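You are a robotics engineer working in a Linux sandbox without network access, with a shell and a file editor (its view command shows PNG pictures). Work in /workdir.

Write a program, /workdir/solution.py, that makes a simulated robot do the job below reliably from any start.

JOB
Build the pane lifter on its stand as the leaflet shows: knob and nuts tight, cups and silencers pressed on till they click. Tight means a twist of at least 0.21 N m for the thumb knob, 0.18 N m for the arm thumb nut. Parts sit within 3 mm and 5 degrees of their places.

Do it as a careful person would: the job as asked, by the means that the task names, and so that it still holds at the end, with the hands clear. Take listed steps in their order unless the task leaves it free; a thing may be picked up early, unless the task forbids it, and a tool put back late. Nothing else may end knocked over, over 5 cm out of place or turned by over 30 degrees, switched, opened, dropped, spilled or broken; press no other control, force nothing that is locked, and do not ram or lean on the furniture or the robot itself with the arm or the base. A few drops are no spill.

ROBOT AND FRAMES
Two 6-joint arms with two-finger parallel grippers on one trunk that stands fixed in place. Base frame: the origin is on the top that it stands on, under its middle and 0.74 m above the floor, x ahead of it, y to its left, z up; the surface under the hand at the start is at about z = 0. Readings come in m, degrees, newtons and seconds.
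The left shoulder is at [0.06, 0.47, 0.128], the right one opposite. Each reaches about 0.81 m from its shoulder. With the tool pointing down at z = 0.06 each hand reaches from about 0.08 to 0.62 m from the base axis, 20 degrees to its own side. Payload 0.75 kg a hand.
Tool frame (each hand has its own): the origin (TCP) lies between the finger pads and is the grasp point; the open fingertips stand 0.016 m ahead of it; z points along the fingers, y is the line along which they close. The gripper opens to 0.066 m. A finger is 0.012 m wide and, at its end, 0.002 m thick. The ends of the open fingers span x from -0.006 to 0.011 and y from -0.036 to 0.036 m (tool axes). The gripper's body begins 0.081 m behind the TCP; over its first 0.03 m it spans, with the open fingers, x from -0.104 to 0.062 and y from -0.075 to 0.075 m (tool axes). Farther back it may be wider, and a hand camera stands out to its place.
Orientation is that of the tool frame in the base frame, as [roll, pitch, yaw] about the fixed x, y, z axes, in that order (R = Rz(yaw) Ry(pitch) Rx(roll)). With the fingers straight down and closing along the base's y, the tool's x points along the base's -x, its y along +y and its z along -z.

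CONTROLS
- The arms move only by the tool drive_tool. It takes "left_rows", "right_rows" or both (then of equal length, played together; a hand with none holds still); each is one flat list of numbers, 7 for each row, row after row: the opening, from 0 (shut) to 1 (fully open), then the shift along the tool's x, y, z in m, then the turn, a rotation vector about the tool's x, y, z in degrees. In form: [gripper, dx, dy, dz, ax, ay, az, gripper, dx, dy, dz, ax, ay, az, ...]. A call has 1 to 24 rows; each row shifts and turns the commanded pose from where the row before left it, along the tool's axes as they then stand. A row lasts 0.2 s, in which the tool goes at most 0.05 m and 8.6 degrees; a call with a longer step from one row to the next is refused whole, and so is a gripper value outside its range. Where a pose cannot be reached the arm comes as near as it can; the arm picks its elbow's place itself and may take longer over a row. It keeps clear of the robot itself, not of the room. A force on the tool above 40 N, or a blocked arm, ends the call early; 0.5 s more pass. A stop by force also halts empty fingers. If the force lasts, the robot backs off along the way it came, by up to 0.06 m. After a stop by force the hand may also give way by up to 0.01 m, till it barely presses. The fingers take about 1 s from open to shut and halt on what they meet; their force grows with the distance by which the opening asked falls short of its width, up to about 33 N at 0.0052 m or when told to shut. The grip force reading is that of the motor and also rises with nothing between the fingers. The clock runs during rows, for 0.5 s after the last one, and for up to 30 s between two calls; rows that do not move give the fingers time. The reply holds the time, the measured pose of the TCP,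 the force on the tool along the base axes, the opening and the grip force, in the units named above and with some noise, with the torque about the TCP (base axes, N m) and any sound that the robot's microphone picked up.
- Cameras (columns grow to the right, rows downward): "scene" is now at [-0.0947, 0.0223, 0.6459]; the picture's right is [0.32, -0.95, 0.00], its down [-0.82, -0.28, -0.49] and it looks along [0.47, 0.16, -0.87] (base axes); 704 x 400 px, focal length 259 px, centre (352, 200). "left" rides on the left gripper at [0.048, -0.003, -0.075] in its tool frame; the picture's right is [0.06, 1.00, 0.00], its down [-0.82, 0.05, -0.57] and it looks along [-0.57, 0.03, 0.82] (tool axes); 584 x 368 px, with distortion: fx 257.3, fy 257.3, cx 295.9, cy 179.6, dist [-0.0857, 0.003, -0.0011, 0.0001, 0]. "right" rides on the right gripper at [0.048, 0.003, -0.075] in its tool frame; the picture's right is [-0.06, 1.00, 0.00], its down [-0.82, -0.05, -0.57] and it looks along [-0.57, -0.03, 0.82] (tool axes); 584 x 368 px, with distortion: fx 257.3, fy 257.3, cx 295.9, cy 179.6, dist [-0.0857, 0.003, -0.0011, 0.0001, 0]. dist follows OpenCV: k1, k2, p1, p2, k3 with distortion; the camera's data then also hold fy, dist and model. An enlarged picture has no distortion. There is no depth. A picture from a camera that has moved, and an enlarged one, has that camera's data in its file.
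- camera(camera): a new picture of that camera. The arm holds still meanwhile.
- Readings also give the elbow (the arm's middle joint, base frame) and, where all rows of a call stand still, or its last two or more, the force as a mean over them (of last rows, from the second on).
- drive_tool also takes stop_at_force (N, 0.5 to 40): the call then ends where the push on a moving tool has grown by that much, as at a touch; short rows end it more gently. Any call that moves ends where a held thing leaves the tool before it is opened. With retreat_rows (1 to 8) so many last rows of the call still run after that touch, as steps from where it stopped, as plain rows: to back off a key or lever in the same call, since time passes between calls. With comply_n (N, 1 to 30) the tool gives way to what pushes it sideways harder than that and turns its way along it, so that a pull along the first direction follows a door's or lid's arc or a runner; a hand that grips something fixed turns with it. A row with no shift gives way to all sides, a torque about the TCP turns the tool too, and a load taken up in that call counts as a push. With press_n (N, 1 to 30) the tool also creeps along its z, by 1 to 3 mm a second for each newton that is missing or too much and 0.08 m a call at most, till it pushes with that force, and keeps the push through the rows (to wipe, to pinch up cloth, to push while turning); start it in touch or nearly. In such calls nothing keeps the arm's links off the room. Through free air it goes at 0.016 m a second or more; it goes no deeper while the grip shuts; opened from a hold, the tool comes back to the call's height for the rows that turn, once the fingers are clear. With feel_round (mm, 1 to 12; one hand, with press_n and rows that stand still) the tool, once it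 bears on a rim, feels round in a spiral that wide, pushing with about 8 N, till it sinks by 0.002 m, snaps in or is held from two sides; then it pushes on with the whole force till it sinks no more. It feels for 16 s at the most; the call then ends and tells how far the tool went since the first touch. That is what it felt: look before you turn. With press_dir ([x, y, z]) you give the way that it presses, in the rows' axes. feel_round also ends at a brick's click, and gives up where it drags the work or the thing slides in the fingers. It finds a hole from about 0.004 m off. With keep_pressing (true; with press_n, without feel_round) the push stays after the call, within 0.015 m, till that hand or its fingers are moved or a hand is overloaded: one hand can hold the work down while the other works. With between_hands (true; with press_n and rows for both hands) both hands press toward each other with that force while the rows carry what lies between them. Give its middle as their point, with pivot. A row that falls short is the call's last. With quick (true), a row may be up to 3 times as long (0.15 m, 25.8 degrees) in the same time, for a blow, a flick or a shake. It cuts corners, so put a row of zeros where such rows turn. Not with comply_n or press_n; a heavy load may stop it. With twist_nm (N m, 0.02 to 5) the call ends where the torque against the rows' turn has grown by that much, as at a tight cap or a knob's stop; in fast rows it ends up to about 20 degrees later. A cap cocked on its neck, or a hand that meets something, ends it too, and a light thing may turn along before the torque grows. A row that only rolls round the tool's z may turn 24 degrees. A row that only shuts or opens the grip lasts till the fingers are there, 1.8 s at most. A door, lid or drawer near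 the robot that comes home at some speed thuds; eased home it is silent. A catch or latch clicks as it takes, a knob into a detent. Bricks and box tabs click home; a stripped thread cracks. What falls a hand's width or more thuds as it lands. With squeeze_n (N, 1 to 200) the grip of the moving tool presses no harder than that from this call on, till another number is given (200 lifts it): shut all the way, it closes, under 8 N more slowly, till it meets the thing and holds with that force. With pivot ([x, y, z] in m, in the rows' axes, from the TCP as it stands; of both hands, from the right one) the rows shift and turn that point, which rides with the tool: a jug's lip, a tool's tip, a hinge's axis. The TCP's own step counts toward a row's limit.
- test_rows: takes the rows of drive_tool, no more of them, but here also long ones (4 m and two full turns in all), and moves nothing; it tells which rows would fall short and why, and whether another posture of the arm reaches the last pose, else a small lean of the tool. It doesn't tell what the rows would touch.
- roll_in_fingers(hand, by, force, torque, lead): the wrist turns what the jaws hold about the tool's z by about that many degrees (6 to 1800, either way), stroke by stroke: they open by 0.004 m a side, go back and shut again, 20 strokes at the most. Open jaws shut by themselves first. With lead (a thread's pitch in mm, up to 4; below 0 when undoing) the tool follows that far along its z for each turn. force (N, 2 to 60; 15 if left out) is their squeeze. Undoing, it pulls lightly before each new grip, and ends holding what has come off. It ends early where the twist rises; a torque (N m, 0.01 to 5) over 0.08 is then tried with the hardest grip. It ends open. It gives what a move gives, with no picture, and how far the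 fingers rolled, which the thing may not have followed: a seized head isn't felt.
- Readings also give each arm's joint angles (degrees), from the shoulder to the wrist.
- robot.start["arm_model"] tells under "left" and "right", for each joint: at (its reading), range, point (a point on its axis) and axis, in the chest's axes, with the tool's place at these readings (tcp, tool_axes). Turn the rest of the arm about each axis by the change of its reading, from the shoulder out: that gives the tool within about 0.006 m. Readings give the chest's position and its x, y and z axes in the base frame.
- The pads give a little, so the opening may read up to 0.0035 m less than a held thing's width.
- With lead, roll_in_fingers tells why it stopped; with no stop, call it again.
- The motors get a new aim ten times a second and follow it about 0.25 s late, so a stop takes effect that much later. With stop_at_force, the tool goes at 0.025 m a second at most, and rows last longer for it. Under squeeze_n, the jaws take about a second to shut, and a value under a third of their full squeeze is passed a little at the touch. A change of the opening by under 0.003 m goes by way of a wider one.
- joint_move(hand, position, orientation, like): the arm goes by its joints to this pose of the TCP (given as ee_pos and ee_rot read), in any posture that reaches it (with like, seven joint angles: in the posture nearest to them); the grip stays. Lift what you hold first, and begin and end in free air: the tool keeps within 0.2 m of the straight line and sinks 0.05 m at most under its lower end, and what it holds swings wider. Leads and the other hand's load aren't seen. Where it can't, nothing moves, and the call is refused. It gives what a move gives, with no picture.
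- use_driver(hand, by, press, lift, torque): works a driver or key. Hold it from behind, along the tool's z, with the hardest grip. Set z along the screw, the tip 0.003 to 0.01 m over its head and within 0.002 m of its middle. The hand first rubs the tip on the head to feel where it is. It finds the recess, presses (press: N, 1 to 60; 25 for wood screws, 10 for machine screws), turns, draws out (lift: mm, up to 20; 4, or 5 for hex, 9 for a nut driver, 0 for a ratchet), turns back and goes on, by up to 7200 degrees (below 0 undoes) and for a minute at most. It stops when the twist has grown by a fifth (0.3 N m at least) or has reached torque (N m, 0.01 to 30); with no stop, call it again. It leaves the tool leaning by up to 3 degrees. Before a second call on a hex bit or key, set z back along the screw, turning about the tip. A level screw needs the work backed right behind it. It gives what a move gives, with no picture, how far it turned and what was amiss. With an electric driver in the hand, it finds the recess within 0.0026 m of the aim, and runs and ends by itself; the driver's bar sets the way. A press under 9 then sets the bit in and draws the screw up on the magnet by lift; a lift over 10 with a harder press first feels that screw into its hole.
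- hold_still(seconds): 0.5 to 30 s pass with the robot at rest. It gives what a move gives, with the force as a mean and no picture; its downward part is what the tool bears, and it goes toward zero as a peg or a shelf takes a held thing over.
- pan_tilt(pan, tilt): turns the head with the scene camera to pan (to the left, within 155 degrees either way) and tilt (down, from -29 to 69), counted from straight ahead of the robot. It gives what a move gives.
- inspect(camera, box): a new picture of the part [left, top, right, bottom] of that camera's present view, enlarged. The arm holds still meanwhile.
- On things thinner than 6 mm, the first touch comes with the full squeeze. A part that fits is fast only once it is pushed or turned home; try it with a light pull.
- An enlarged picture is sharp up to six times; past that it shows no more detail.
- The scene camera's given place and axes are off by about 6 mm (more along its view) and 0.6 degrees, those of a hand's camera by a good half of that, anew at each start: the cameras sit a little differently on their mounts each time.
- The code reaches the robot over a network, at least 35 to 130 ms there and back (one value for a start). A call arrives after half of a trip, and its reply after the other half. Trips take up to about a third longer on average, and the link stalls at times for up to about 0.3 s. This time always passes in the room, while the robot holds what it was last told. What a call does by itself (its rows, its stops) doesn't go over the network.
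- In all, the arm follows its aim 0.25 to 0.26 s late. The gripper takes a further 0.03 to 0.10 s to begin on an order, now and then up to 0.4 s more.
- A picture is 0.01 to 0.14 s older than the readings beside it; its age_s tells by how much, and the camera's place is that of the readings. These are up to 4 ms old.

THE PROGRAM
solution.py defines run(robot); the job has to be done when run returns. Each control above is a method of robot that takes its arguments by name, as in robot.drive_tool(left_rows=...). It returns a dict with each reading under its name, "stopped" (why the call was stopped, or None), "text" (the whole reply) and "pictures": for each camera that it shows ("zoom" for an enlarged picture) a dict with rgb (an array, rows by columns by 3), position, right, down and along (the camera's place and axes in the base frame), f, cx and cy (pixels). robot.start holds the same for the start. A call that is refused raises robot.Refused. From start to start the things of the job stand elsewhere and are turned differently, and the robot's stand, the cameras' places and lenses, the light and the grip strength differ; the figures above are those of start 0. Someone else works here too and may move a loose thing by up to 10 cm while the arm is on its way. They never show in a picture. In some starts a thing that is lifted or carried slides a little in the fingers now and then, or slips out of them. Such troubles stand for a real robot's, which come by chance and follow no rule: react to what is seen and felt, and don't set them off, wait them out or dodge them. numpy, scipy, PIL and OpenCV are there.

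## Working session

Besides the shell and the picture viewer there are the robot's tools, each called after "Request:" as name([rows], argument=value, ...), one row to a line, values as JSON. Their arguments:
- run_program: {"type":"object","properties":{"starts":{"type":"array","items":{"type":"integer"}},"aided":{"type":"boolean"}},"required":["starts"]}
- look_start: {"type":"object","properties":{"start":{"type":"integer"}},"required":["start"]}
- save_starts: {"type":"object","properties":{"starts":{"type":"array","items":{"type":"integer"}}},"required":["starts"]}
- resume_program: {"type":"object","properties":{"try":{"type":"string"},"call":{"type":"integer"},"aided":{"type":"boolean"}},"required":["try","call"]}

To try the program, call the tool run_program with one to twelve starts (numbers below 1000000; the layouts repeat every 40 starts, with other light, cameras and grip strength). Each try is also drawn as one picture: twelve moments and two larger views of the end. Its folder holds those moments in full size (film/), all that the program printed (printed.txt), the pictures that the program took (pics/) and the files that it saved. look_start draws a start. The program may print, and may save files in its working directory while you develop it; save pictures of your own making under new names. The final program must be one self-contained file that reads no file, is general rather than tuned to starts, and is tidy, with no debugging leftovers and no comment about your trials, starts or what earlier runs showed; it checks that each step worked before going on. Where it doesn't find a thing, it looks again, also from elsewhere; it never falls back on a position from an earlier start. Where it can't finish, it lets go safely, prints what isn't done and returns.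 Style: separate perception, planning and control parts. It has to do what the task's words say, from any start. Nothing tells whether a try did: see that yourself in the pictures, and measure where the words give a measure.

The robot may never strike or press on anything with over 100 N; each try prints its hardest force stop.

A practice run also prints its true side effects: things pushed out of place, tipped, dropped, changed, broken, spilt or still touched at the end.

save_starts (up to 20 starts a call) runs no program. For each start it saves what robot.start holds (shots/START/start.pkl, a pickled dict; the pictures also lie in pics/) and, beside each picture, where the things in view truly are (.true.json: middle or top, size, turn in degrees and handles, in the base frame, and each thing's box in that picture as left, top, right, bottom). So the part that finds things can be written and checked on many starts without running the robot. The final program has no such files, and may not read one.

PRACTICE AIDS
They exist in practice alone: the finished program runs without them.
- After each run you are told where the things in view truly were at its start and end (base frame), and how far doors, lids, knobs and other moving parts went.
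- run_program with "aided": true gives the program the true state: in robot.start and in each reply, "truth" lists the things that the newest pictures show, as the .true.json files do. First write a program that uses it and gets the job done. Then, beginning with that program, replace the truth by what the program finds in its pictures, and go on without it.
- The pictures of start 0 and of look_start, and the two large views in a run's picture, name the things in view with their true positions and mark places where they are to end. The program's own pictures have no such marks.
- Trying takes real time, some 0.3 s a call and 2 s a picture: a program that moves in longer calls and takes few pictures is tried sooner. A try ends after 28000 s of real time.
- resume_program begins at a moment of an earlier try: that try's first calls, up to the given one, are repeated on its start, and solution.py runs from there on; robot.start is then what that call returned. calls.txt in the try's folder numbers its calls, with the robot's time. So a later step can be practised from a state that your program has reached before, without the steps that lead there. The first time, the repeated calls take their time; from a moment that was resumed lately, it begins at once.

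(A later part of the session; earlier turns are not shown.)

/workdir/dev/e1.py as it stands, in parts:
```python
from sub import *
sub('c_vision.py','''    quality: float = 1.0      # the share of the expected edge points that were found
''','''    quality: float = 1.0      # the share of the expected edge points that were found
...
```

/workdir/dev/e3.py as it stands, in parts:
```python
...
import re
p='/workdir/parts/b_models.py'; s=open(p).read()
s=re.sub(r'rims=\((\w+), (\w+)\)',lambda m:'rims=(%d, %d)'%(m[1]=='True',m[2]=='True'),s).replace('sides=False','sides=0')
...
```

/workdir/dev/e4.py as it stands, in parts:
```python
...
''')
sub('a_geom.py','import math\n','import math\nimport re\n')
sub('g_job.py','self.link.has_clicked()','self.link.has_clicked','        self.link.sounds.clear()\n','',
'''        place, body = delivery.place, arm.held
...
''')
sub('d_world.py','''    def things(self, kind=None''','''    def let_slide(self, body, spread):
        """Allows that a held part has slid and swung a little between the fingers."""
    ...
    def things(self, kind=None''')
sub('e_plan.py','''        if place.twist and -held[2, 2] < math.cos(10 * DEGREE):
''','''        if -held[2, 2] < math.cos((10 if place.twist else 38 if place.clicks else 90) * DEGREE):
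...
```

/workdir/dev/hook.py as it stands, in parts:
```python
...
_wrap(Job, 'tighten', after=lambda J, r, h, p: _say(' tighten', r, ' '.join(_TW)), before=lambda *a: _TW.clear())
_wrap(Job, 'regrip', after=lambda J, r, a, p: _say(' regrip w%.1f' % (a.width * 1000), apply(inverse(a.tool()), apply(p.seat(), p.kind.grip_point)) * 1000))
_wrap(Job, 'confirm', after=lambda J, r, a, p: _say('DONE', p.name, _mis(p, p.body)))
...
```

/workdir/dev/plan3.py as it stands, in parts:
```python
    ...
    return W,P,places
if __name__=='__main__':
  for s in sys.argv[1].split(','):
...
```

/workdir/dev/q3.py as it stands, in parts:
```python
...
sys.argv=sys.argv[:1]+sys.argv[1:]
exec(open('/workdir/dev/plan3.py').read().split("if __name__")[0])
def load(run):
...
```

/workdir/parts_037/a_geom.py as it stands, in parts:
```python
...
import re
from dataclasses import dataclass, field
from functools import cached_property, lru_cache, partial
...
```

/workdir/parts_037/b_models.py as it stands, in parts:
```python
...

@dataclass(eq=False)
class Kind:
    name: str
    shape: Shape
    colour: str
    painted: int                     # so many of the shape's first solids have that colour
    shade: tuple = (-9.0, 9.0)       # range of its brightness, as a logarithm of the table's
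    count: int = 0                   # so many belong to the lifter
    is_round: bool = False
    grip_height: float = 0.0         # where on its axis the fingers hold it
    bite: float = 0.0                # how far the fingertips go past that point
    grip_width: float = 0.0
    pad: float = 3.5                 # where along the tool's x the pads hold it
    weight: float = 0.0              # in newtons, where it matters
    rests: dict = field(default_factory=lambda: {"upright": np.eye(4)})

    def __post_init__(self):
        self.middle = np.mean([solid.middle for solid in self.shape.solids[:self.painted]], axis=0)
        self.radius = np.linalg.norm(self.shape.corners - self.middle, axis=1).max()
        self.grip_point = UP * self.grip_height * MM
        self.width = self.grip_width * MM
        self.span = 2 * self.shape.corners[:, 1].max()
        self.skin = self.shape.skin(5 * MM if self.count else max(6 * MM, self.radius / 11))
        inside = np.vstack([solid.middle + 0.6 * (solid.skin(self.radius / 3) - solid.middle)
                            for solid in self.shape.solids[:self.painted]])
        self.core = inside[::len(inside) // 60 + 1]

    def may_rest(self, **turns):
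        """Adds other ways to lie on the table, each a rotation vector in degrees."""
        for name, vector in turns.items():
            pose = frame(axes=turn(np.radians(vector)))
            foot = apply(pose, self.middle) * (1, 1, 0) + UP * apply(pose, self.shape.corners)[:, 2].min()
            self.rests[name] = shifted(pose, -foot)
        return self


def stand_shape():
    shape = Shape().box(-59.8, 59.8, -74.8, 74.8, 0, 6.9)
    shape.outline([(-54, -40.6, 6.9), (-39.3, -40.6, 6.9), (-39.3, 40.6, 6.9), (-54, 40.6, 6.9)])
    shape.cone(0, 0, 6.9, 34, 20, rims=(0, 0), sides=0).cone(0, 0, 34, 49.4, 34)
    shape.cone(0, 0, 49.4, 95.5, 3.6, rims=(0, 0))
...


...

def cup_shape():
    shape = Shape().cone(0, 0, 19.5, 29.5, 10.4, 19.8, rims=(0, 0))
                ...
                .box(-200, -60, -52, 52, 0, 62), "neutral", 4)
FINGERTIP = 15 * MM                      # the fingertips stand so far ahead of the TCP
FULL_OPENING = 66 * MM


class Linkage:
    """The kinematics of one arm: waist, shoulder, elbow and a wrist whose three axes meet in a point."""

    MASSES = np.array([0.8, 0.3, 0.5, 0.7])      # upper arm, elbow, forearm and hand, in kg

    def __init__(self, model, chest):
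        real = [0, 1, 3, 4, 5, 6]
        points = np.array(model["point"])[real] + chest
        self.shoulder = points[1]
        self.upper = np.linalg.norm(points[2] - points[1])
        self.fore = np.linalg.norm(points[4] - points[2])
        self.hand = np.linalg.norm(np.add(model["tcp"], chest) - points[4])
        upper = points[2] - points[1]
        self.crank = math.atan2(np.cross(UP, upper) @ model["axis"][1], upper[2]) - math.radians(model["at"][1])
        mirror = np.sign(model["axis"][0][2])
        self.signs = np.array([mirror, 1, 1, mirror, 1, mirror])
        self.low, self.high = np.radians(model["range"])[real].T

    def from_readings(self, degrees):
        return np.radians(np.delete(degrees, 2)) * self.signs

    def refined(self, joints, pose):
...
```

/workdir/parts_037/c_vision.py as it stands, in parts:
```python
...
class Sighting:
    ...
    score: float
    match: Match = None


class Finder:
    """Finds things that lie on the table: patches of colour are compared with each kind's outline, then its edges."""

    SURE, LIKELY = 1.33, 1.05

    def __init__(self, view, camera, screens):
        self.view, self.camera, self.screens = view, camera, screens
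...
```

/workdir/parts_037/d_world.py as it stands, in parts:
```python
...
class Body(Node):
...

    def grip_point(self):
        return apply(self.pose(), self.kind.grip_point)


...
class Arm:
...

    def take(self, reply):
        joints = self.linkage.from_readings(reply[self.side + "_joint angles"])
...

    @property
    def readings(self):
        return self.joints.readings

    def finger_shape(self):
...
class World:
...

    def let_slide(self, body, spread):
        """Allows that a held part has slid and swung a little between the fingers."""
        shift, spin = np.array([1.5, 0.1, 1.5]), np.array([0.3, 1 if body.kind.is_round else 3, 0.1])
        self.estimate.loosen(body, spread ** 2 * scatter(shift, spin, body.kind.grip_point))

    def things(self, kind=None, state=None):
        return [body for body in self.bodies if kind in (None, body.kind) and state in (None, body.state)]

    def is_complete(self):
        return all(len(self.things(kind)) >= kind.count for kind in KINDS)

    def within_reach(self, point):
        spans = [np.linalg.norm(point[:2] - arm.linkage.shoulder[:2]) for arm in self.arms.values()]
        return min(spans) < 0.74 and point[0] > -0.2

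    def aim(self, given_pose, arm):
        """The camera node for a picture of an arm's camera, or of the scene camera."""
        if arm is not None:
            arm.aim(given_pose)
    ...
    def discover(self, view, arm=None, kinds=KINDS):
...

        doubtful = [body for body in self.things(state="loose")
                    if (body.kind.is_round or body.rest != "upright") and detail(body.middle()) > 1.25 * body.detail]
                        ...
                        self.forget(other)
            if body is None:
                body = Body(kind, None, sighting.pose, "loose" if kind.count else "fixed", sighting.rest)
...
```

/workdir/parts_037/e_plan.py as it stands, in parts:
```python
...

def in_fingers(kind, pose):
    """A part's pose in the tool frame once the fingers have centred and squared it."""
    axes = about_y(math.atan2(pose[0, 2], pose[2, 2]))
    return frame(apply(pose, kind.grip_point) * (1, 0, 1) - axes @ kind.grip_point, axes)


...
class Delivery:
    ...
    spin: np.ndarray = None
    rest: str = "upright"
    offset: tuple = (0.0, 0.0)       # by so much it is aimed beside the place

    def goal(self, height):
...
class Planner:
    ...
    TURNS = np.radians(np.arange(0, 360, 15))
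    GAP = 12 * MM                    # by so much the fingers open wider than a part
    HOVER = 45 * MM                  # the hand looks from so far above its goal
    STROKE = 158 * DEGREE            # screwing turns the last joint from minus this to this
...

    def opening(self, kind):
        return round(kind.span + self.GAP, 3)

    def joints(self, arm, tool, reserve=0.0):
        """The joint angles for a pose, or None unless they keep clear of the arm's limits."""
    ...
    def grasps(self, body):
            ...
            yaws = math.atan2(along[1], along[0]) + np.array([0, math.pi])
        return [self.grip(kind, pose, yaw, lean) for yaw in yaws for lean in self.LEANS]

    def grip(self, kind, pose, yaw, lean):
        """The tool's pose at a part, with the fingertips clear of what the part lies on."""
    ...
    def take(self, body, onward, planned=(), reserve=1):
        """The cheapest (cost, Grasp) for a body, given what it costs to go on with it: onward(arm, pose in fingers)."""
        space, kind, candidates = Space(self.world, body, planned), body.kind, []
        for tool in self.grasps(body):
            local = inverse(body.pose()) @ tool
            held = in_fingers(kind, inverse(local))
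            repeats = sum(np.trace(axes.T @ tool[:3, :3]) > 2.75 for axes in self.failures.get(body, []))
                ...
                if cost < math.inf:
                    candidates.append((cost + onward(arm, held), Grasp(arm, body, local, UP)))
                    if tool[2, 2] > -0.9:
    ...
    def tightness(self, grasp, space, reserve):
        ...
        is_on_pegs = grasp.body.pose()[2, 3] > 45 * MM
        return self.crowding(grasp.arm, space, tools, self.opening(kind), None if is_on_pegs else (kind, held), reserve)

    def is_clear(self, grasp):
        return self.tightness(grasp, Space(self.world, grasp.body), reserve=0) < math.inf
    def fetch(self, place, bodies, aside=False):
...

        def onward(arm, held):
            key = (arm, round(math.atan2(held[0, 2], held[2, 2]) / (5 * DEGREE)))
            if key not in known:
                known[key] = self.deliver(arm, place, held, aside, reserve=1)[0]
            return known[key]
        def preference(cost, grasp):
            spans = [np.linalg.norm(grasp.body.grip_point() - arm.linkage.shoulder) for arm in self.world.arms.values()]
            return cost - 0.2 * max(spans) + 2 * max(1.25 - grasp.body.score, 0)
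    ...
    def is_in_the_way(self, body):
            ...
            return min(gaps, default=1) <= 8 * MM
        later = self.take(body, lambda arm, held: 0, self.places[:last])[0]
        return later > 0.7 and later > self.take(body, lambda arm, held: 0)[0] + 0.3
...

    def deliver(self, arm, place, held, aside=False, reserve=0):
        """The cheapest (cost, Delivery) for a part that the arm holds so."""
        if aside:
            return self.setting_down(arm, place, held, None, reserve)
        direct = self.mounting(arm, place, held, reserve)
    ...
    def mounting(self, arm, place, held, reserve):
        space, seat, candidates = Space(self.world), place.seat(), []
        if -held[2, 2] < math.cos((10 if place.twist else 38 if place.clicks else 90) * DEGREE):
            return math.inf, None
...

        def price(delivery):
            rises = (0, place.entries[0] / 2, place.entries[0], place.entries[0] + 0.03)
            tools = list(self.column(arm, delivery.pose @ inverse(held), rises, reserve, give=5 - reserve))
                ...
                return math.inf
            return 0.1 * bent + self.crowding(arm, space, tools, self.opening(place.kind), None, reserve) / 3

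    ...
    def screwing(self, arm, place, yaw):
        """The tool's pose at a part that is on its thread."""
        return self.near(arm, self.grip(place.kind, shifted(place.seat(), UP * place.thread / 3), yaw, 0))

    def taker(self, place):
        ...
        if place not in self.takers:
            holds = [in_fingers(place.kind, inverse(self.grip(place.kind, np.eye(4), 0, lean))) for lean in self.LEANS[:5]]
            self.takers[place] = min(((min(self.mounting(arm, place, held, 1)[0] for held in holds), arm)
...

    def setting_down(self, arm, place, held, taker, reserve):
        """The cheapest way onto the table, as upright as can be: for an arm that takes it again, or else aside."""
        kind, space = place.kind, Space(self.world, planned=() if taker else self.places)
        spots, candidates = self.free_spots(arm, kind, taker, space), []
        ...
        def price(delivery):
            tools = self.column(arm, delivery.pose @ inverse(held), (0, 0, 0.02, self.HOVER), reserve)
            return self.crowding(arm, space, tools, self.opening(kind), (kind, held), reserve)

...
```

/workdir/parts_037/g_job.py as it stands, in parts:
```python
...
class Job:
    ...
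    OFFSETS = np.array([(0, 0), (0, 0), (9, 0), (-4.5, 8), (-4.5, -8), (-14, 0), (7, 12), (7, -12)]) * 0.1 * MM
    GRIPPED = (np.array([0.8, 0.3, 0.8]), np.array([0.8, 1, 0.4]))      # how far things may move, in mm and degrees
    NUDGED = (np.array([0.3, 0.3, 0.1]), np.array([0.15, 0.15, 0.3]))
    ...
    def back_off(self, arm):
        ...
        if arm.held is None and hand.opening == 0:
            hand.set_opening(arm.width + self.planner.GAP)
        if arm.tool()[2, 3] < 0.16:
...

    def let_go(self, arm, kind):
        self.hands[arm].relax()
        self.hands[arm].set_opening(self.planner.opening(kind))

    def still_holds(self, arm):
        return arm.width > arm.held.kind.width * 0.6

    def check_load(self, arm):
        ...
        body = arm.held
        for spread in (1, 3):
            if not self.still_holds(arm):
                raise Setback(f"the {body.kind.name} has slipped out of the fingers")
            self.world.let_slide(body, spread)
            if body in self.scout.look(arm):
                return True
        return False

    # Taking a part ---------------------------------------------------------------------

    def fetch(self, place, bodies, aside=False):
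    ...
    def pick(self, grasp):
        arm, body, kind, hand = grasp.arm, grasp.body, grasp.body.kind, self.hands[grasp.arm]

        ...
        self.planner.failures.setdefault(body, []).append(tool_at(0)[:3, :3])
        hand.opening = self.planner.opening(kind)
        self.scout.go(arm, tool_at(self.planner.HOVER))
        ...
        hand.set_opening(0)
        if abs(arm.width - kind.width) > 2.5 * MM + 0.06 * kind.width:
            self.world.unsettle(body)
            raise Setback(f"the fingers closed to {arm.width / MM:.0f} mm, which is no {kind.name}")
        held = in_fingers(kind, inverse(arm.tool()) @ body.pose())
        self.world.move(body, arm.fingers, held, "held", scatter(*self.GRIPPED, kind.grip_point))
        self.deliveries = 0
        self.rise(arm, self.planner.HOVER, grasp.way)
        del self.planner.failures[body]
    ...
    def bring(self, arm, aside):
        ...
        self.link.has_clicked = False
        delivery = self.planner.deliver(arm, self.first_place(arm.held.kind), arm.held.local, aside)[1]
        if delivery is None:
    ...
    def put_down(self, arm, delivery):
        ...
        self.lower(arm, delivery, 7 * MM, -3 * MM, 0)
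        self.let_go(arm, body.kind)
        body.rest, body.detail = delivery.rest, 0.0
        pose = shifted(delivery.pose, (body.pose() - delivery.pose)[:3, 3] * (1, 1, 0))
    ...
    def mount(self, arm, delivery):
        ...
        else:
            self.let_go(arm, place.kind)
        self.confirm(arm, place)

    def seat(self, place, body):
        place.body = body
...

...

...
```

View /tmp/m.png

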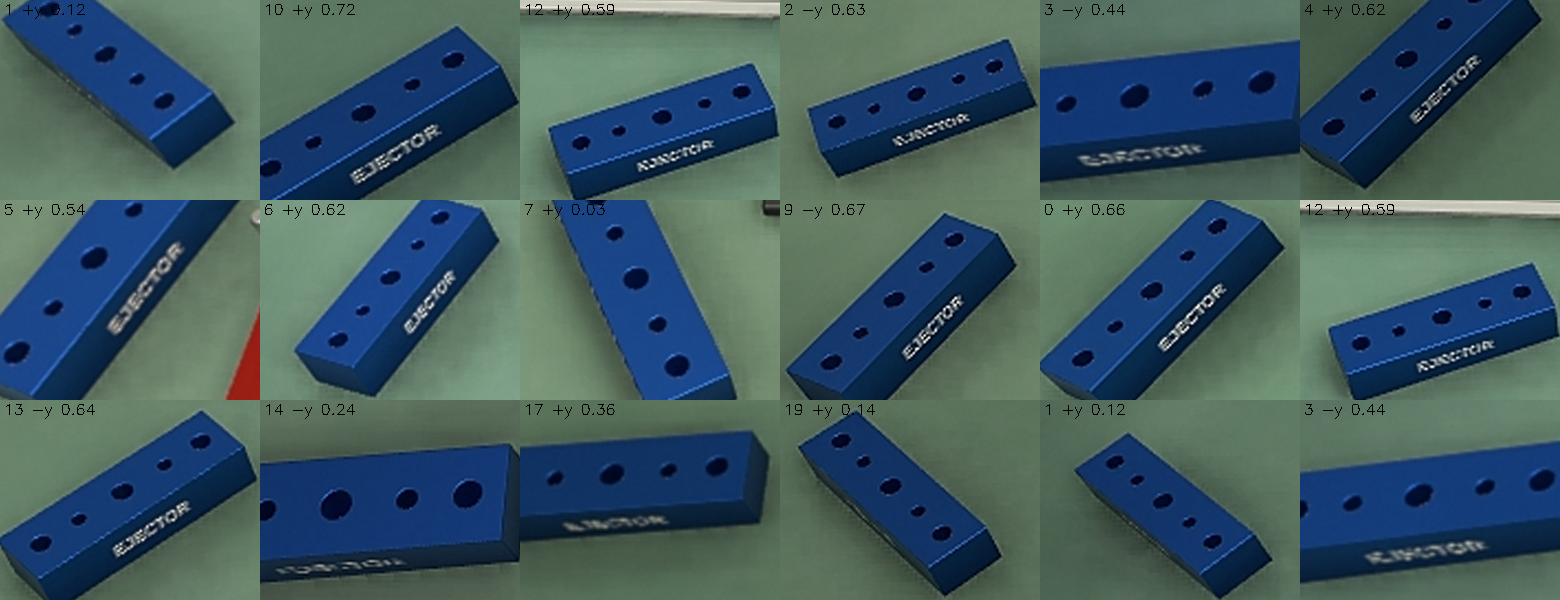

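```bash
cd /workdir/dev; cat > e5.py <<'E'
from sub import *
between('b_models.py','@dataclass(eq=False)\nclass Kind','def stand_shape','''@dataclass
class Grip:
    """How the fingers hold a part: they close along the y axis of a frame on it."""

    pose: np.ndarray
    bite: float                      # how far the fingertips go past that frame
    width: float                     # what the opening reads then
    opening: float                   # how wide they open to pass the part
    pad: float                       # where along the tool's x the pads hold it
    spill: tuple = None              # a rest, and a pose from which the part falls into it when it is let go

    @property
    def point(self):
        return self.pose[:3, 3]


@dataclass(eq=False)
class Kind:
    name: str
    shape: Shape
    colour: str
    painted: int                     # so many of the shape's first solids have that colour
    shade: tuple = (-9.0, 9.0)       # range of its brightness, as a logarithm of the table's
    count: int = 0                   # so many belong to the lifter
    is_round: bool = False
    weight: float = 0.0              # in newtons, where it matters

    def __post_init__(self):
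        self.rests, self.grips = {"upright": np.eye(4)}, {}
        self.middle = np.mean([solid.middle for solid in self.shape.solids[:self.painted]], axis=0)
        self.radius = np.linalg.norm(self.shape.corners - self.middle, axis=1).max()
        self.span = 2 * self.shape.corners[:, 1].max()
        self.skin = self.shape.skin(5 * MM if self.count else max(6 * MM, self.radius / 11))
        inside = np.vstack([solid.middle + 0.6 * (solid.skin(self.radius / 3) - solid.middle)
                            for solid in self.shape.solids[:self.painted]])
        self.core = inside[::len(inside) // 60 + 1]

    def on_table(self, degrees):
        """The pose in which it touches the table at the origin, tipped over by an angle."""
        pose = frame(axes=turn(np.radians((0, degrees, 0) if self.is_round else (degrees, 0, 0))))
        foot = apply(pose, self.middle) * (1, 1, 0) + UP * apply(pose, self.shape.corners)[:, 2].min()
        return shifted(pose, -foot)

    def may_rest(self, **angles):
        self.rests.update({name: self.on_table(degrees) for name, degrees in angles.items()})
        return self

    def held(self, rest, height, bite, width, pad=3.5, spill=None):
        """Adds the grip for a rest, at a height above the table. The upright one serves for rests that have none."""
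        opening = round(self.span if rest == "upright" else width * MM, 3) + FINGER_GAP
        pose = inverse(self.rests[rest]) @ frame(UP * height * MM)
        spill = spill and (spill[0], self.on_table(spill[1]))
        self.grips[rest] = Grip(pose, bite * MM, width * MM, opening, pad * MM, spill)
        return self

    def grip(self, rest="upright"):
        return self.grips.get(rest, self.grips["upright"])


''')
between('b_models.py','FLIP = ','KINDS = ','''FINGERTIP = 15 * MM                      # the fingertips stand so far ahead of the TCP
FINGER_GAP = 12 * MM                     # by so much the fingers open wider than a part
FULL_OPENING = 66 * MM

STAND = Kind("stand", stand_shape(), "neutral", 1, BLACK)
LEAFLET = Kind("leaflet", leaflet_shape(), "neutral", 8, WHITE)
HOLDER = Kind("holder", Shape().box(-45, 45, -15, 15, 0, 12), "neutral", 1, BLACK)
BEAM = Kind("main beam", beam_shape(), "neutral", 1, METAL, count=1, weight=1.5)
EJECTOR = Kind("ejector", ejector_shape(), "blue", 1, count=1, weight=1.0)
CROSS_ARM = Kind("cross arm", cross_arm_shape(), "red", 1, count=2, weight=0.7)
KNOB = Kind("thumb knob", thumb_shape(15.8, 19, 10, 7.6, 4.1), "neutral", 1, BLACK, count=1, is_round=True)
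NUT = Kind("thumb nut", thumb_shape(13, 16, 9, 6.9, 3.25), "neutral", 1, METAL, count=2, is_round=True)
SILENCER = Kind("silencer", silencer_shape(), "neutral", 1, WHITE, count=2, is_round=True)
SLEEVE = Kind("sleeve", sleeve_shape(), "yellow", 1, count=4, is_round=True)
CUP = Kind("suction cup", cup_shape(), "neutral", 4, BLACK, count=4, is_round=True)

BEAM.may_rest(lying=90).held("upright", 6, 3.5, 32).held("lying", 25, 4, 12, spill=("upright", 50))
EJECTOR.may_rest(lying=90).held("upright", 10, 4, 32).held("lying", 25, 4, 22, spill=("upright", 42))
CROSS_ARM.may_rest(lying=90).held("upright", 8, 2, 24).held("lying", 18, 3, 12, spill=("upright", 40))
KNOB.may_rest(lying=52, edge=90, inverted=180).held("upright", 12, 3, 30.5, pad=1.5)
NUT.may_rest(lying=60, edge=90, inverted=180).held("upright", 11, 3, 24.5, pad=1.5)
SILENCER.may_rest(lying=90, inverted=180).held("upright", 17, 3, 15.5)
SLEEVE.may_rest(lying=90).held("upright", 12, 3, 17)
CUP.may_rest(lying=71, inverted=180).held("upright", 30, 20, 34.5).held("inverted", 26, 2, 19.5, spill=("lying", 110))
''')
sub('b_models.py','''FINGERTIP = 15 * MM                      # the fingertips stand so far ahead of the TCP
FULL_OPENING = 66 * MM


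class Linkage''','''

class Linkage''',
'def cup_shape():','''def sleeve_shape():
    return Shape().cone(0, 0, 0, 24, 8.85).ring(0, 0, 24, 4.4).ring(0, 0, 0, 4.4)


def cup_shape():''')
sub('a_geom.py','from dataclasses import dataclass, field','from dataclasses import dataclass')

sub('d_world.py','''    def grip_point(self):
        return apply(self.pose(), self.kind.grip_point)
''','''    @property
    def grip(self):
        return self.kind.grip(self.rest)
''',
'''    def let_slide(self, body, spread):
        """Allows that a held part has slid and swung a little between the fingers."""
        shift, spin = np.array([1.5, 0.1, 1.5]), np.array([0.3, 1 if body.kind.is_round else 3, 0.1])
        self.estimate.loosen(body, spread ** 2 * scatter(shift, spin, body.kind.grip_point))
''','''    def let_slide(self, body, spread):
        """Allows that a held part has slid and swung a little between the fingers."""
        self.estimate.loosen(body, spread ** 2 * body.grip.scatter((1.5, 0.1, 1.5), (0.3, 1 if body.kind.is_round else 3, 0.1)))

    def refind(self, view, arm):
        """Seeks a held part that has swung or slid far between the fingers."""
        body, point = arm.held, apply(arm.held.local, arm.held.grip.point)
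        to_camera = inverse(self.aim(view.given_pose, arm).pose()) @ arm.tool()
        matcher = Matcher(view, body.kind.shape, self.screens(arm, [body]))
        covariance = body.grip.scatter((4, 0.3, 3), (0.8, 4, 0.4))
        slides = [0] if body.kind.is_round else [0, -16 * MM, 16 * MM]
        starts = [turned(shifted(body.local, body.local[:3, 0] * slide), about_y(swing * DEGREE), point)
                  for slide in slides for swing in (0, -12, 12, -24, 24, -36, 36)]
        matches = [match for match in (matcher.fit(to_camera @ start, covariance) for start in starts) if match]
        best = max(matches, key=lambda match: match.quality, default=None)
        if self.is_shown(matcher, body.kind, best):
            self.move(body, arm.fingers, inverse(to_camera) @ best.pose, "held", covariance / 4)
''')
between('d_world.py','''        doubtful = [body''','''            if body is None:''','''        def is_closer(body):
            return (body.kind.is_round or body.rest != "upright") and detail(body.middle()) > 1.25 * body.detail

        doubtful = [body for body in self.things(state="loose") if body.score < Finder.SURE or is_closer(body)]
        finder = Finder(view, camera.pose(), self.screens(arm, doubtful))
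        kinds = [kind for kind in kinds if kind.count or not self.things(kind)]
        for sighting in filter(None, [finder.find_leaflet()] if kinds == [LEAFLET] else finder.find(kinds, self.within_reach)):
            kind, body = sighting.kind, None
            middle = apply(sighting.pose, kind.middle)
            rivals = [other for other in doubtful if other in self.bodies and sighting.covers(other)]
            if any(other.score > sighting.score and not is_closer(other) for other in rivals):
                continue
            for other in rivals:
                if (other.kind, other.rest) == (kind, sighting.rest) and np.linalg.norm(other.middle() - middle) < 7 * MM:
                    body = other
                else:
                    self.forget(other)
''')
sub('c_vision.py','''    match: Match = None

''','''    match: Match = None

    def covers(self, body):
        """Whether it takes the room of a known body."""
        return any(kind.shape.gaps(apply(inverse(pose), points)).min() < -1 * MM for kind, pose, points in (
            (self.kind, self.pose, apply(body.pose(), body.kind.core)),
            (body.kind, body.pose(), apply(self.pose, self.kind.core))))

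''')
sub('b_models.py','''        return self.pose[:3, 3]

''','''        return self.pose[:3, 3]

    def scatter(self, shift, spin):
        """The covariance of a part that may shift (mm) and turn (degrees) along the grip's axes."""
        return adjoint(self.pose) @ scatter(np.array(shift), np.array(spin)) @ adjoint(self.pose).T

''')

sub('e_plan.py','''def in_fingers(kind, pose):
    """A part's pose in the tool frame once the fingers have centred and squared it."""
    axes = about_y(math.atan2(pose[0, 2], pose[2, 2]))
    return frame(apply(pose, kind.grip_point) * (1, 0, 1) - axes @ kind.grip_point, axes)
''','''def in_fingers(grip, pose):
    """A part's pose in the tool frame once the fingers have centred and squared it."""
    pose = pose @ grip.pose
    axes = about_y(math.atan2(pose[0, 2], pose[2, 2])) @ about_z(math.pi * (pose[1, 1] < 0))
    return frame(pose[:3, 3] * (1, 0, 1), axes) @ inverse(grip.pose)


def gripping(kind, grip, pose, yaw, lean):
    """The tool's pose at a part, with the fingertips clear of what the part lies on."""
    axes = downward(yaw, lean)
    tool = frame(apply(pose, grip.point) - axes @ (grip.pad, 0, FINGERTIP - grip.bite), axes)
    tips = apply(tool, [(-4 * MM, 0, FINGERTIP), (11 * MM, 0, FINGERTIP)])
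    return shifted(tool, UP * max(apply(pose, kind.shape.corners)[:, 2].min() + 2.5 * MM - tips[:, 2].min(), 0))
''',
'''    rest: str = "upright"
''','''    rest: str = "upright"
    spills: bool = False             # whether it has yet to fall into that rest
''',
'''    GAP = 12 * MM                    # by so much the fingers open wider than a part
''','',
'''    def opening(self, kind):
        return round(kind.span + self.GAP, 3)

''','',
'''        return [self.grip(kind, pose, yaw, lean) for''','''        return [gripping(kind, body.grip, pose, yaw, lean) for''',
'''        space, kind, candidates = Space(self.world, body, planned), body.kind, []''','''        space, candidates = Space(self.world, body, planned), []''',
'held = in_fingers(kind, inverse(local))','held = in_fingers(body.grip, inverse(local))',
'onward(arm, pose in fingers)."""','onward(arm, body, held)."""',
'cost + onward(arm, held)','cost + onward(arm, body, held)',
'tools, self.opening(kind), None if is_on_pegs','tools, grasp.body.grip.opening, None if is_on_pegs',
'''        def onward(arm, held):
            key = (arm, round(math.atan2(held[0, 2], held[2, 2]) / (5 * DEGREE)))
            if key not in known:
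                known[key] = self.deliver(arm, place, held, aside, reserve=1)[0]''','''        def onward(arm, body, held):
            key = (arm, body.rest, *np.round(12 * held[:3, 2]))
            if key not in known:
                known[key] = self.deliver(arm, place, body.grip, held, aside, reserve=1)[0]''',
'grasp.body.grip_point() - arm','grasp.body.middle() - arm',
'lambda arm, held: 0','lambda *_: 0',
'def deliver(self, arm, place, held,','def deliver(self, arm, place, grip, held,',
'self.setting_down(arm, place, held,','self.setting_down(arm, place.kind, grip, held,',
'def setting_down(self, arm, place, held,','def setting_down(self, arm, kind, grip, held,',
'self.opening(place.kind)','place.kind.grip().opening',
'self.grip(place.kind, shifted(','gripping(place.kind, place.kind.grip(), shifted(',
'''            holds = [in_fingers(place.kind, inverse(self.grip(place.kind, np.eye(4), 0, lean))) for lean in self.LEANS[:5]]''',
'''            grip = place.kind.grip()
            holds = [in_fingers(grip, inverse(gripping(place.kind, grip, np.eye(4), 0, lean))) for lean in self.LEANS[:5]]''',
'tools, self.opening(kind), (kind, held)','tools, grip.opening, (kind, held)',
'''    def is_clear(self, grasp):''','''    def way_out(self, grasp):
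        """The direction in which to lift a part: as the hand came, and away from an arm's base that it would rub on."""
        skin = apply(grasp.body.pose(), grasp.body.kind.skin)
        outward = np.vstack([skin - base.pose()[:3, 3] for base in self.world.things(ARM_BASE)]) * (1, 1, 0)
        nearest = min(outward, key=np.linalg.norm)
        return grasp.way + 0.35 * unit(nearest) if np.linalg.norm(nearest) < 0.122 else grasp.way

    def is_clear(self, grasp):''')
between('e_plan.py','    def grip(self, kind','    def take(','')
between('e_plan.py','        kind, space = place.kind, Space(self.world, planned','        def price(delivery):\n            tools = self.column(arm, delivery.pose @ inverse(held), (0, 0, 0.02','''        space = Space(self.world, planned=() if taker else self.places)
        spots, candidates = self.free_spots(arm, kind, taker, space), []
        ways = [(rest, pose @ flat(0, 0, 0, spin), False) for rest, pose in kind.rests.items()
                for spin in ((0,) if rest == "upright" else (0, math.pi))]
        for rest, resting, spills in ways + ([(*grip.spill, True)] if grip.spill else []):
            tool = resting @ inverse(held)
            if tool[2, 2] > -math.cos(56 * DEGREE) or (abs(tool[2, 1]) > 0.2 and not spills):
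                continue
            reach = 0.57 + arm.linkage.hand * np.hypot(*tool[:2, 2])
            for spot, cost, _ in [entry for entry in spots if entry[2] < reach][:30]:
                for yaw in self.TURNS[::2]:
                    pose = flat(*spot, 0, yaw) @ resting
                    strain = self.strain(arm, pose @ inverse(held), care=0.2)
                    candidates.append((1 + self.RANKS[rest] + cost + strain, Delivery(pose, rest=rest, spills=spills)))

''')
sub('e_plan.py','''        if -held[2, 2] < math.cos((10 if place.twist else 38 if place.clicks else 90) * DEGREE):''','''        if -held[2, 2] < math.cos((10 if place.twist else 38 if place.clicks else 56) * DEGREE):''')

sub('g_job.py','GRIPPED = (np.array([0.8, 0.3, 0.8]), np.array([0.8, 1, 0.4]))     ','GRIPPED = ((0.8, 0.3, 0.8), (0.8, 1, 0.4))                         ',
'self.planner.GAP','FINGER_GAP',
'''    def let_go(self, arm, kind):
        self.hands[arm].relax()
        self.hands[arm].set_opening(self.planner.opening(kind))
''','''    def let_go(self, arm, opening):
        self.hands[arm].relax()
        self.hands[arm].set_opening(opening)
''',
'arm.held.kind.width * 0.6','arm.held.grip.width * 0.6',
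'''        for spread in (1, 3):
            if not self.still_holds(arm):
                raise Setback(f"the {body.kind.name} has slipped out of the fingers")
            self.world.let_slide(body, spread)
            if body in self.scout.look(arm):
                return True
        return False
''','''        if not self.still_holds(arm):
            raise Setback(f"the {body.kind.name} has slipped out of the fingers")
        self.world.let_slide(body, 1)
        match = self.scout.look(arm).get(body)
        if match and match.quality > 0.62:
            return True
        self.world.refind(self.link.picture(arm.side), arm)
        return body in self.scout.look(arm)
''',
'arm, body, kind, hand = grasp.arm, grasp.body, grasp.body.kind, self.hands[grasp.arm]','arm, body, hand = grasp.arm, grasp.body, self.hands[grasp.arm]\n        kind, grip = body.kind, body.grip',
'hand.opening = self.planner.opening(kind)','hand.opening = grip.opening',
'abs(arm.width - kind.width) > 2.5 * MM + 0.06 * kind.width','abs(arm.width - grip.width) > 2.5 * MM + 0.06 * grip.width',
'''        held = in_fingers(kind, inverse(arm.tool()) @ body.pose())
        self.world.move(body, arm.fingers, held, "held", scatter(*self.GRIPPED, kind.grip_point))''','''        held = in_fingers(grip, inverse(arm.tool()) @ body.pose())
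        self.world.move(body, arm.fingers, held, "held", grip.scatter(*self.GRIPPED))''',
'self.rise(arm, self.planner.HOVER, grasp.way)','self.rise(arm, self.planner.HOVER, self.planner.way_out(grasp))',
'self.first_place(arm.held.kind), arm.held.local, aside)','self.first_place(arm.held.kind), arm.held.grip, arm.held.local, aside)',
'''        self.let_go(arm, body.kind)
        body.rest,''','''        self.let_go(arm, arm.width + 5 * MM if delivery.spills and not body.kind.is_round else body.grip.opening)
        if delivery.spills:
            self.world.forget(body)
            self.rise(arm, self.planner.HOVER, -arm.tool()[:3, 2])
            self.scout.visit(arm, delivery.pose[:3, 3], 0, 0.2)
            return
        body.rest,''',
'''            self.let_go(arm, place.kind)
''','''            self.let_go(arm, place.kind.grip().opening)
''',
'        place.body = body\n        self.world.move','        place.body, body.rest = body, "upright"\n        self.world.move',
'place.kind.width','place.kind.grip().width',
'self.planner.opening(place.kind)','place.kind.grip().opening')
E
python3 e5.py; cd ..; grep -n "grip_point\|planner.opening\|self.opening(" parts/*.py dev/hook.py dev/mock.py dev/plan1.py | cut -c1-150; python3 build.py none; sed -n 70,100p dev/mock.py; cat dev/plan1.py
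```

```text
dev/hook.py:35:    return f"held {apply(b.local, b.kind.grip_point) * 1000} {np.degrees(wrap(math.atan2(b.local[0, 2], b.local[2, 2]) - math.pi)):.1f}
dev/hook.py:58:_wrap(Job, 'regrip', after=lambda J, r, a, p: _say(' regrip w%.1f' % (a.width * 1000), apply(inverse(a.tool()), apply(p.seat(), p.kind.
dev/mock.py:41:            near = [b for b in W.bodies if b.kind.count and np.linalg.norm(b.grip_point() - apply(a.tool(), UP * 0.01)) < 0.02]
dev/mock.py:42:            f.w[side] = min(near, key=lambda b: np.linalg.norm(b.grip_point() - a.tool()[:3, 3])).kind.width if near else 0.0
Job.enter = enter; Job.is_fast = lambda J, a: rng.random() < 0.7
conf = Job.confirm
def confirm(J, a, pl): conf(J, a, pl); print('done', pl.name, end='; ')
Job.confirm = confirm
t = time.time(); run(F); print(time.time() - t, F.t)
from v3 import *
for s in sys.argv[1].split(','):
    W=World(pickle.load(open(f'/workdir/shots/{s}/start.pkl','rb')))
    for n,T,st,rest,sc in pickle.load(open(f'/workdir/dev/w{s}.pkl','rb')):
        b=W.add(Body([k for k in KINDS+(LEAFLET,) if k.name==n][0],None,T,st,rest),scatter(1,1)); b.score=sc
    stand,places=leaflet_order(); stand.body=W.things(STAND)[0]; P=Planner(W,places); t=time.time()
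    for a in W.arms.values(): a.joints.set(a.joints_for(P.parking(a)))
    def lean(T): return '%.0f'%np.degrees(math.acos(np.clip(-T[2,2],-1,1)))
    def go(a,T):
        R=P.route(a,T)
        if R is None: print('NOROUTE',end=' '); a.joints.set(P.within_reach(a,T))
        else: a.joints.set(R[-1][-1])
    def do(place,bodies,aside):
        g=P.fetch(place,bodies,aside)
        if g is None: print('NOGRASP',place.name); return False
        a,b=g.arm,g.body; T=b.pose()@g.local; a.width=P.opening(b.kind); go(a,shifted(T,g.way*P.HOVER)); W.move(b,a.fingers,in_fingers(b.kind,inverse(g.local)),'held',scatter(1,1))
        c,d=P.deliver(a,place,b.local,aside)
        if d is None: print('NODELIVERY'); return False
        go(a,shifted(d.pose@inverse(b.local),UP*(place.entries[0]+.03 if d.place else P.HOVER)))
        print(f"{b.kind.name.split()[-1][:3]}:{a.side[0]}{lean(T)}{'' if g.way is UP else '/'}{'' if d.place else '>'+str((d.pose[:2,3]*100).round().astype(int))+d.rest[:2]}({c:.1f})",end=' ')
        if d.place: W.move(b,place.base.body,place.local,'mounted',scatter(1,1)); place.body=b
        else: W.move(b,None,d.pose,'loose',scatter(1,1)); b.rest=d.rest
        return True
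    print(s,stand.pose()[:2,3]*1000)
    for b in W.things(state='loose'):
        if P.is_in_the_way(b): print('ASIDE',end=' '); do([p for p in places if p.kind is b.kind][0],[b],True)
    for p in places:
        for i in range(5):
            if p.body or not W.things(p.kind,'loose') or not do(p,W.things(p.kind,'loose'),False): break
        if not p.body: print('FAIL',p.name)
    print('\n  t',time.time()-t)
```

```bash
cd /workdir/dev; cat > e6.py <<'E'
from sub import *
sub('e_plan.py','''        ways = [(rest, pose @ flat(0, 0, 0, spin), False) for rest, pose in kind.rests.items()
                for spin in ((0,) if rest == "upright" else (0, math.pi))]
        for rest, resting, spills in ways + ([(*grip.spill, True)] if grip.spill else []):
''','''        ways = [(*way, False) for way in kind.rests.items()] + ([(*grip.spill, True)] if grip.spill else [])
        ways += [(rest, pose @ flat(0, 0, 0, math.pi), spills) for rest, pose, spills in ways[1:]]
        for rest, resting, spills in ways:
''')
sub('g_job.py','arm.width + 5 * MM if delivery.spills and not body.kind.is_round else','arm.width + 6 * MM if delivery.spills else')
E
python3 e6.py; cd ..; python3 build.py none; cd dev
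sed -i 's/b.kind.grip_point/b.grip.point/; s/p.kind.grip_point/p.kind.grip().point/' hook.py
sed -i 's/b.grip_point()/apply(b.pose(), b.grip.point)/g; s/\.kind\.width if near/.grip.width if near/' mock.py
sed -i 's/P.opening(b.kind)/b.grip.opening/; s/in_fingers(b.kind,/in_fingers(b.grip,/; s/P.deliver(a,place,b.local/P.deliver(a,place,b.grip,b.local/' plan1.py
cat > plan4.py <<'E'
"""plan recoveries offline: plan4.py seed count [kinds]"""
exec(open('/workdir/dev/plan3.py').read().split("if __name__")[0])
def case(seed, names=None):
    rng=np.random.default_rng(seed); s=int(rng.integers(20)); W,P,places=world(s)
    opts=[(p,r) for p in places for r in p.kind.rests if (r!='upright' or rng.random()<.3) and (not names or p.kind.name.split()[-1][:3] in names)]
    place,rest=opts[rng.integers(len(opts))]
    for p in places[:places.index(place)]:
        L=W.things(p.kind,'loose')
        if L: p.body=L[rng.integers(len(L))]; W.move(p.body,p.base.body,p.local,'mounted',scatter(1,1)); p.is_done=True
    L=W.things(place.kind,'loose')
    if not L: return None
    b=L[rng.integers(len(L))]; home=b.middle()[:2]; sp=Space(W,b); b.rest=rest
    for _ in range(200):
        xy=home+rng.random()**2*(place.seat()[:2,3]-home)+rng.normal(0,.035,2); T=flat(*xy,0,rng.random()*6.3)@b.kind.rests[rest]
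        if sp.around(b.kind.shape,T)>2*MM and W.within_reach(T[:3,3]): break
    W.move(b,None,T,'loose',scatter(1,1))
    return s,W,P,place,b
def lean(T): return '%.0f'%np.degrees(math.acos(np.clip(-T[2,2],-1,1)))
def solve(seed,names):
    c=case(seed,names)
    if not c: return
    s,W,P,place,b=c; t=time.time(); out=f"{seed} s{s} {place.name} {b.rest} {(b.middle()[:2]*100).round()} gap{1000*Space(W,b).around(b.kind.shape,b.pose()):.0f}: "
    def go(a,T):
        R=P.route(a,T)
        a.joints.set(P.within_reach(a,T) if R is None else R[-1][-1]); return '' if R else 'NOROUTE '
    for i in range(6):
        for a in W.arms.values(): a.joints.set(a.joints_for(P.parking(a)))
        g=P.fetch(place,[b])
        if g is None: out+='NOGRASP'; break
        a=g.arm; T=b.pose()@g.local; a.width=b.grip.opening; out+=go(a,shifted(T,g.way*P.HOVER)); W.move(b,a.fingers,in_fingers(b.grip,inverse(g.local)),'held',scatter(1,1))
        c,d=P.deliver(a,place,b.grip,b.local)
        if d is None: out+='NODELIVERY'; break
        out+=go(a,shifted(d.pose@inverse(b.local),UP*(place.entries[0]+.03 if d.place else P.HOVER)))
        out+=f"{a.side[0]}{lean(T)}{'' if g.way is UP else '/'}>{lean(d.pose@inverse(b.local))}{'MOUNT' if d.place else str((d.pose[:2,3]*100).round().astype(int))+d.rest[:2]+'*'*d.spills} "
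        if d.place: break
        W.move(b,None,flat(*d.pose[:2,3],0,heading(d.pose))@b.kind.rests[d.rest] if d.spills else d.pose,'loose',scatter(1,1)); b.rest=d.rest
    else: out+='LOOP'
    print(out,'t%.0f'%(time.time()-t),flush=True)
if __name__=='__main__':
    for seed in range(int(sys.argv[1]),int(sys.argv[1])+int(sys.argv[2])): solve(seed,sys.argv[3].split(',') if len(sys.argv)>3 else None)
E
export OMP_NUM_THREADS=1; (timeout 280 python3 plan4.py 0 40 bea,eje,arm > a.txt 2>&1 &); timeout 280 python3 plan4.py 100 50 kno,nut,sil,sle,cup > b.txt 2>&1; sleep 5; cat a.txt b.txt
```

```text
0 s17 ejector lying [28. 32.] gap30: l0>48[ 8 19]up* l0>0MOUNT  t1
1 s9 ejector lying [49. 46.] gap30: l0>48[13 20]up* l0>0MOUNT  t2
2 s16 main beam lying [14. 24.] gap30: l0>40[22 24]up* l0>0MOUNT  t1
3 s16 main beam upright [14. 21.] gap30: l0>0MOUNT  t1
4 s14 right cross arm lying [32. 33.] gap30: l0>50[32 36]up* l0>0MOUNT  t1
5 s13 right cross arm lying [35. 20.] gap16: NOGRASP t0
6 s8 left cross arm lying [22. 14.] gap11: l0>50[14 20]up* l0>0MOUNT  t3
7 s18 left cross arm lying [34. -2.] gap7: r0>50[ 30 -32]up* r15>15MOUNT  t2
8 s14 ejector lying [18. 24.] gap8: l45>45[32 37]ly l0>48[32 37]up* l0>0MOUNT  t2
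9 s8 right cross arm lying [33. 42.] gap30: l0>50[12  4]up* r0>0MOUNT  t2
10 s15 right cross arm lying [45. 24.] gap10: l45/>45[  8 -18]ly r0>50[ 32 -36]up* r15>15MOUNT  t3
11 s2 main beam lying [ 9. 19.] gap30: l0>40[30 32]up* l0>0MOUNT  t3
12 s12 ejector upright [50. 15.] gap30: l0>0MOUNT  t1
13 s17 right cross arm lying [43. 17.] gap2: NOGRASP t1
14 s3 right cross arm lying [53. 21.] gap10: l0>50[ 10 -10]up* r15>15MOUNT  t3
15 s18 right cross arm upright [23. 11.] gap30: r15>15MOUNT  t2
16 s10 left cross arm lying [37. 28.] gap30: l0>50[22 24]up* l0>0MOUNT  t1
17 s14 right cross arm lying [51. 50.] gap30: l0>50[32 36]up* l0>0MOUNT  t1
18 s17 ejector upright [27. 29.] gap9: l0>0MOUNT  t1
19 s11 ejector lying [26. 26.] gap9: l15>50[13 20]up* l0>0MOUNT  t2
20 s17 ejector upright [26. 34.] gap30: l0>0MOUNT  t1
21 s6 right cross arm lying [25. 28.] gap30: l0>50[22 24]up* l0>0MOUNT  t2
22 s15 ejector upright [41. 45.] gap30: l0>0MOUNT  t0
23 s0 left cross arm lying [30. 26.] gap10: l15>52[14 20]up* l0>0MOUNT  t1
24 s7 ejector lying [25. 15.] gap14: l0>48[22 25]up* l0>0MOUNT  t1
25 s10 main beam lying [14. 28.] gap30: l0>40[22 24]up* l0>0MOUNT  t1
26 s17 ejector upright [25. 28.] gap26: l0>0MOUNT  t1
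27 s0 left cross arm lying [38. 36.] gap25: l0>50[14 20]up* l0>0MOUNT  t3
28 s13 right cross arm lying [40. 15.] gap22: NOGRASP t0
29 s18 main beam lying [39. 37.] gap30: l0>40[14  4]up* r0>0MOUNT  t3
30 s2 ejector upright [41. 30.] gap28: l0>0MOUNT  t2
31 s10 right cross arm lying [47. 27.] gap30: l0>50[22 -2]up* r0>0MOUNT  t3
32 s17 main beam lying [20. 27.] gap3: l0>40[ 8 18]up* l0>0MOUNT  t1
33 s17 ejector lying [24. 40.] gap30: l0>48[ 8 19]up* l0>0MOUNT  t1
34 s1 main beam lying [ 8. 31.] gap30: l0>40[ 8 18]up* l0>0MOUNT  t4
35 s2 left cross arm upright [36. 47.] gap6: l0>0MOUNT  t1
36 s7 main beam lying [42. 32.] gap30: l0>40[22 24]up* l0>0MOUNT  t1
37 s3 left cross arm lying [37. 28.] gap13: l0>50[22 24]up* l0>0MOUNT  t2
38 s4 ejector lying [31. 44.] gap30: l0>48[32 37]up* l0>0MOUNT  t1
39 s19 ejector lying [46. 33.] gap14: l0>48[22 25]up* l0>0MOUNT  t1
100 s15 near left cup inverted [ 14. -16.] gap14: l30>40[20 24]ly* l45>26MOUNT  t9
101 s6 near right cup lying [ 29. -28.] gap30: r45>26MOUNT  t2
102 s8 left thumb nut lying [30. -3.] gap12: NOGRASP t2
103 s11 right thumb nut inverted [41.  5.] gap30: l45>45[ 15 -15]ed r45>45[ 14 -20]up r0>0MOUNT  t12
104 s14 far right cup lying [ 34. -19.] gap30: r45>26MOUNT  t2
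105 s5 far right sleeve lying [32. -4.] gap20: r0>0[13 -3]ly l0>0[31 36]ly l45>45MOUNT  t10
106 s10 near right cup inverted [ 32. -16.] gap30: r45>25[ 12 -20]ly* r45>26MOUNT  t7
107 s2 near right sleeve upright [28. -3.] gap25: l0>0MOUNT  t3
108 s0 far right cup lying [ 63. -13.] gap30: NOGRASP t1
109 s11 near left sleeve lying [ 30. -23.] gap30: r45>45MOUNT  t6
110 s11 far right cup inverted [ 29. -21.] gap30: r45>25[ 12 -20]ly* r45>26MOUNT  t8
111 s9 left thumb nut edge [ 23. -24.] gap30: r45>45[12 -4]up l0>0MOUNT  t3
112 s3 thumb knob inverted [ 41. -13.] gap30: r45>45[13 -5]ed l0>38[21 24]ly l45>7MOUNT  t6
113 s5 thumb knob inverted [35. -6.] gap30: l45>45[ 7 18]ed l45>45[ 8 18]up l0>0MOUNT  t4
114 s3 far left cup lying [24. -0.] gap30: l30>41[22 24]up l0>0MOUNT  t5
115 s12 near right sleeve lying [27. -4.] gap19: r0>0[ 21 -24]ly r45>45MOUNT  t4
116 s4 left thumb nut edge [ 13. -26.] gap30: r15>15[12  1]ly l15>15[21 24]ly l30>30[22 24]up l0>0MOUNT  t12
117 s2 far right cup lying [29. -1.] gap13: l45/>45[12 20]ly l30>41[14 20]up l15>15MOUNT  t9
118 s7 near right cup lying [26. -6.] gap27: r45>26MOUNT  t4
119 s8 near right cup lying [  4. -30.] gap30: r0>0[12 -5]ly l30>41[14 20]up l0>0MOUNT  t8
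120 s6 far right cup lying [ 33. -17.] gap30: r0>0[12 -5]ly l45>26MOUNT  t6
121 s5 far right sleeve lying [ 30. -20.] gap23: r0>0[13 -3]ly l0>0[31 36]ly l45>45MOUNT  t9
122 s17 near left cup inverted [ 41. -23.] gap11: r45>25[12 -6]ly* r15>15[13 -6]ly l15>15[12 20]ly l0>0[12 20]ly l0>0[12 20]ly l0>0[12 20]ly LOOP t16
123 s0 near right sleeve lying [43. -3.] gap30: r15>15[13 -5]ly l15>15[13 20]ly l45>45MOUNT  t6
124 s17 far left cup inverted [ 43. -18.] gap30: r45>25[12 -6]ly* r15>56[12 -4]up l0>0MOUNT  t9
125 s9 far right cup lying [31. -8.] gap30: r45>26MOUNT  t4
126 s6 thumb knob lying [21.  8.] gap30: l15>37[32 36]up l0>0MOUNT  t5
127 s10 thumb knob edge [ 52. -33.] gap6: r45/>45[12  6]up l0>0MOUNT  t3
128 s14 far left cup lying [29. 23.] gap4: l45/>45[30 36]ly l45>26MOUNT  t6
129 s11 left silencer inverted [34. -1.] gap4: l45>45[20 24]ly l45>45[22 24]up l0>0MOUNT  t13
130 s14 right silencer upright [47. -9.] gap6: r30>30MOUNT  t4
131 s9 near right sleeve lying [27. -0.] gap30: r45>45MOUNT  t2
132 s17 left thumb nut edge [ 36. -10.] gap30: r0>30[12 -5]ly l0>0[31 36]ly l30>30[32 36]up l0>0MOUNT  t7
133 s10 near right cup inverted [ 58. -36.] gap30: r45>25[ 12 -20]ly* r45>26MOUNT  t8
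134 s15 near right cup inverted [ 9. -9.] gap30: r45>25[ 20 -24]ly* r45>26MOUNT  t10
135 s9 near left sleeve lying [17. 10.] gap17: l15>15[13 20]ly l45>45MOUNT  t4
136 s19 left thumb nut lying [ 44. -12.] gap13: NOGRASP t1
137 s9 far right cup inverted [ 50. -15.] gap30: r45>25[13 -6]ly* l45>26MOUNT  t7
138 s12 near left sleeve lying [28. 12.] gap20: l15>15[21 24]ly l45>45MOUNT  t5
139 s8 right silencer lying [ 18. -21.] gap30: r45>45[12 -4]up l0>0MOUNT  t10
140 s12 far left cup lying [ 40. -18.] gap30: r0>0[12 -4]ly l45>26MOUNT  t8
141 s7 near left cup upright [ 25. -19.] gap30: r30>30MOUNT  t1
142 s0 thumb knob lying [ 24. -29.] gap30: r30>22[12  8]up l0>0MOUNT  t4
143 s18 left silencer inverted [ 29. -45.] gap30: r45>45[ 12 -20]ly r45>45[ 14 -20]up r0>0MOUNT  t5
144 s6 near left cup lying [ 22. -36.] gap30: r0>0[12 -5]ly l45>26MOUNT  t6
```

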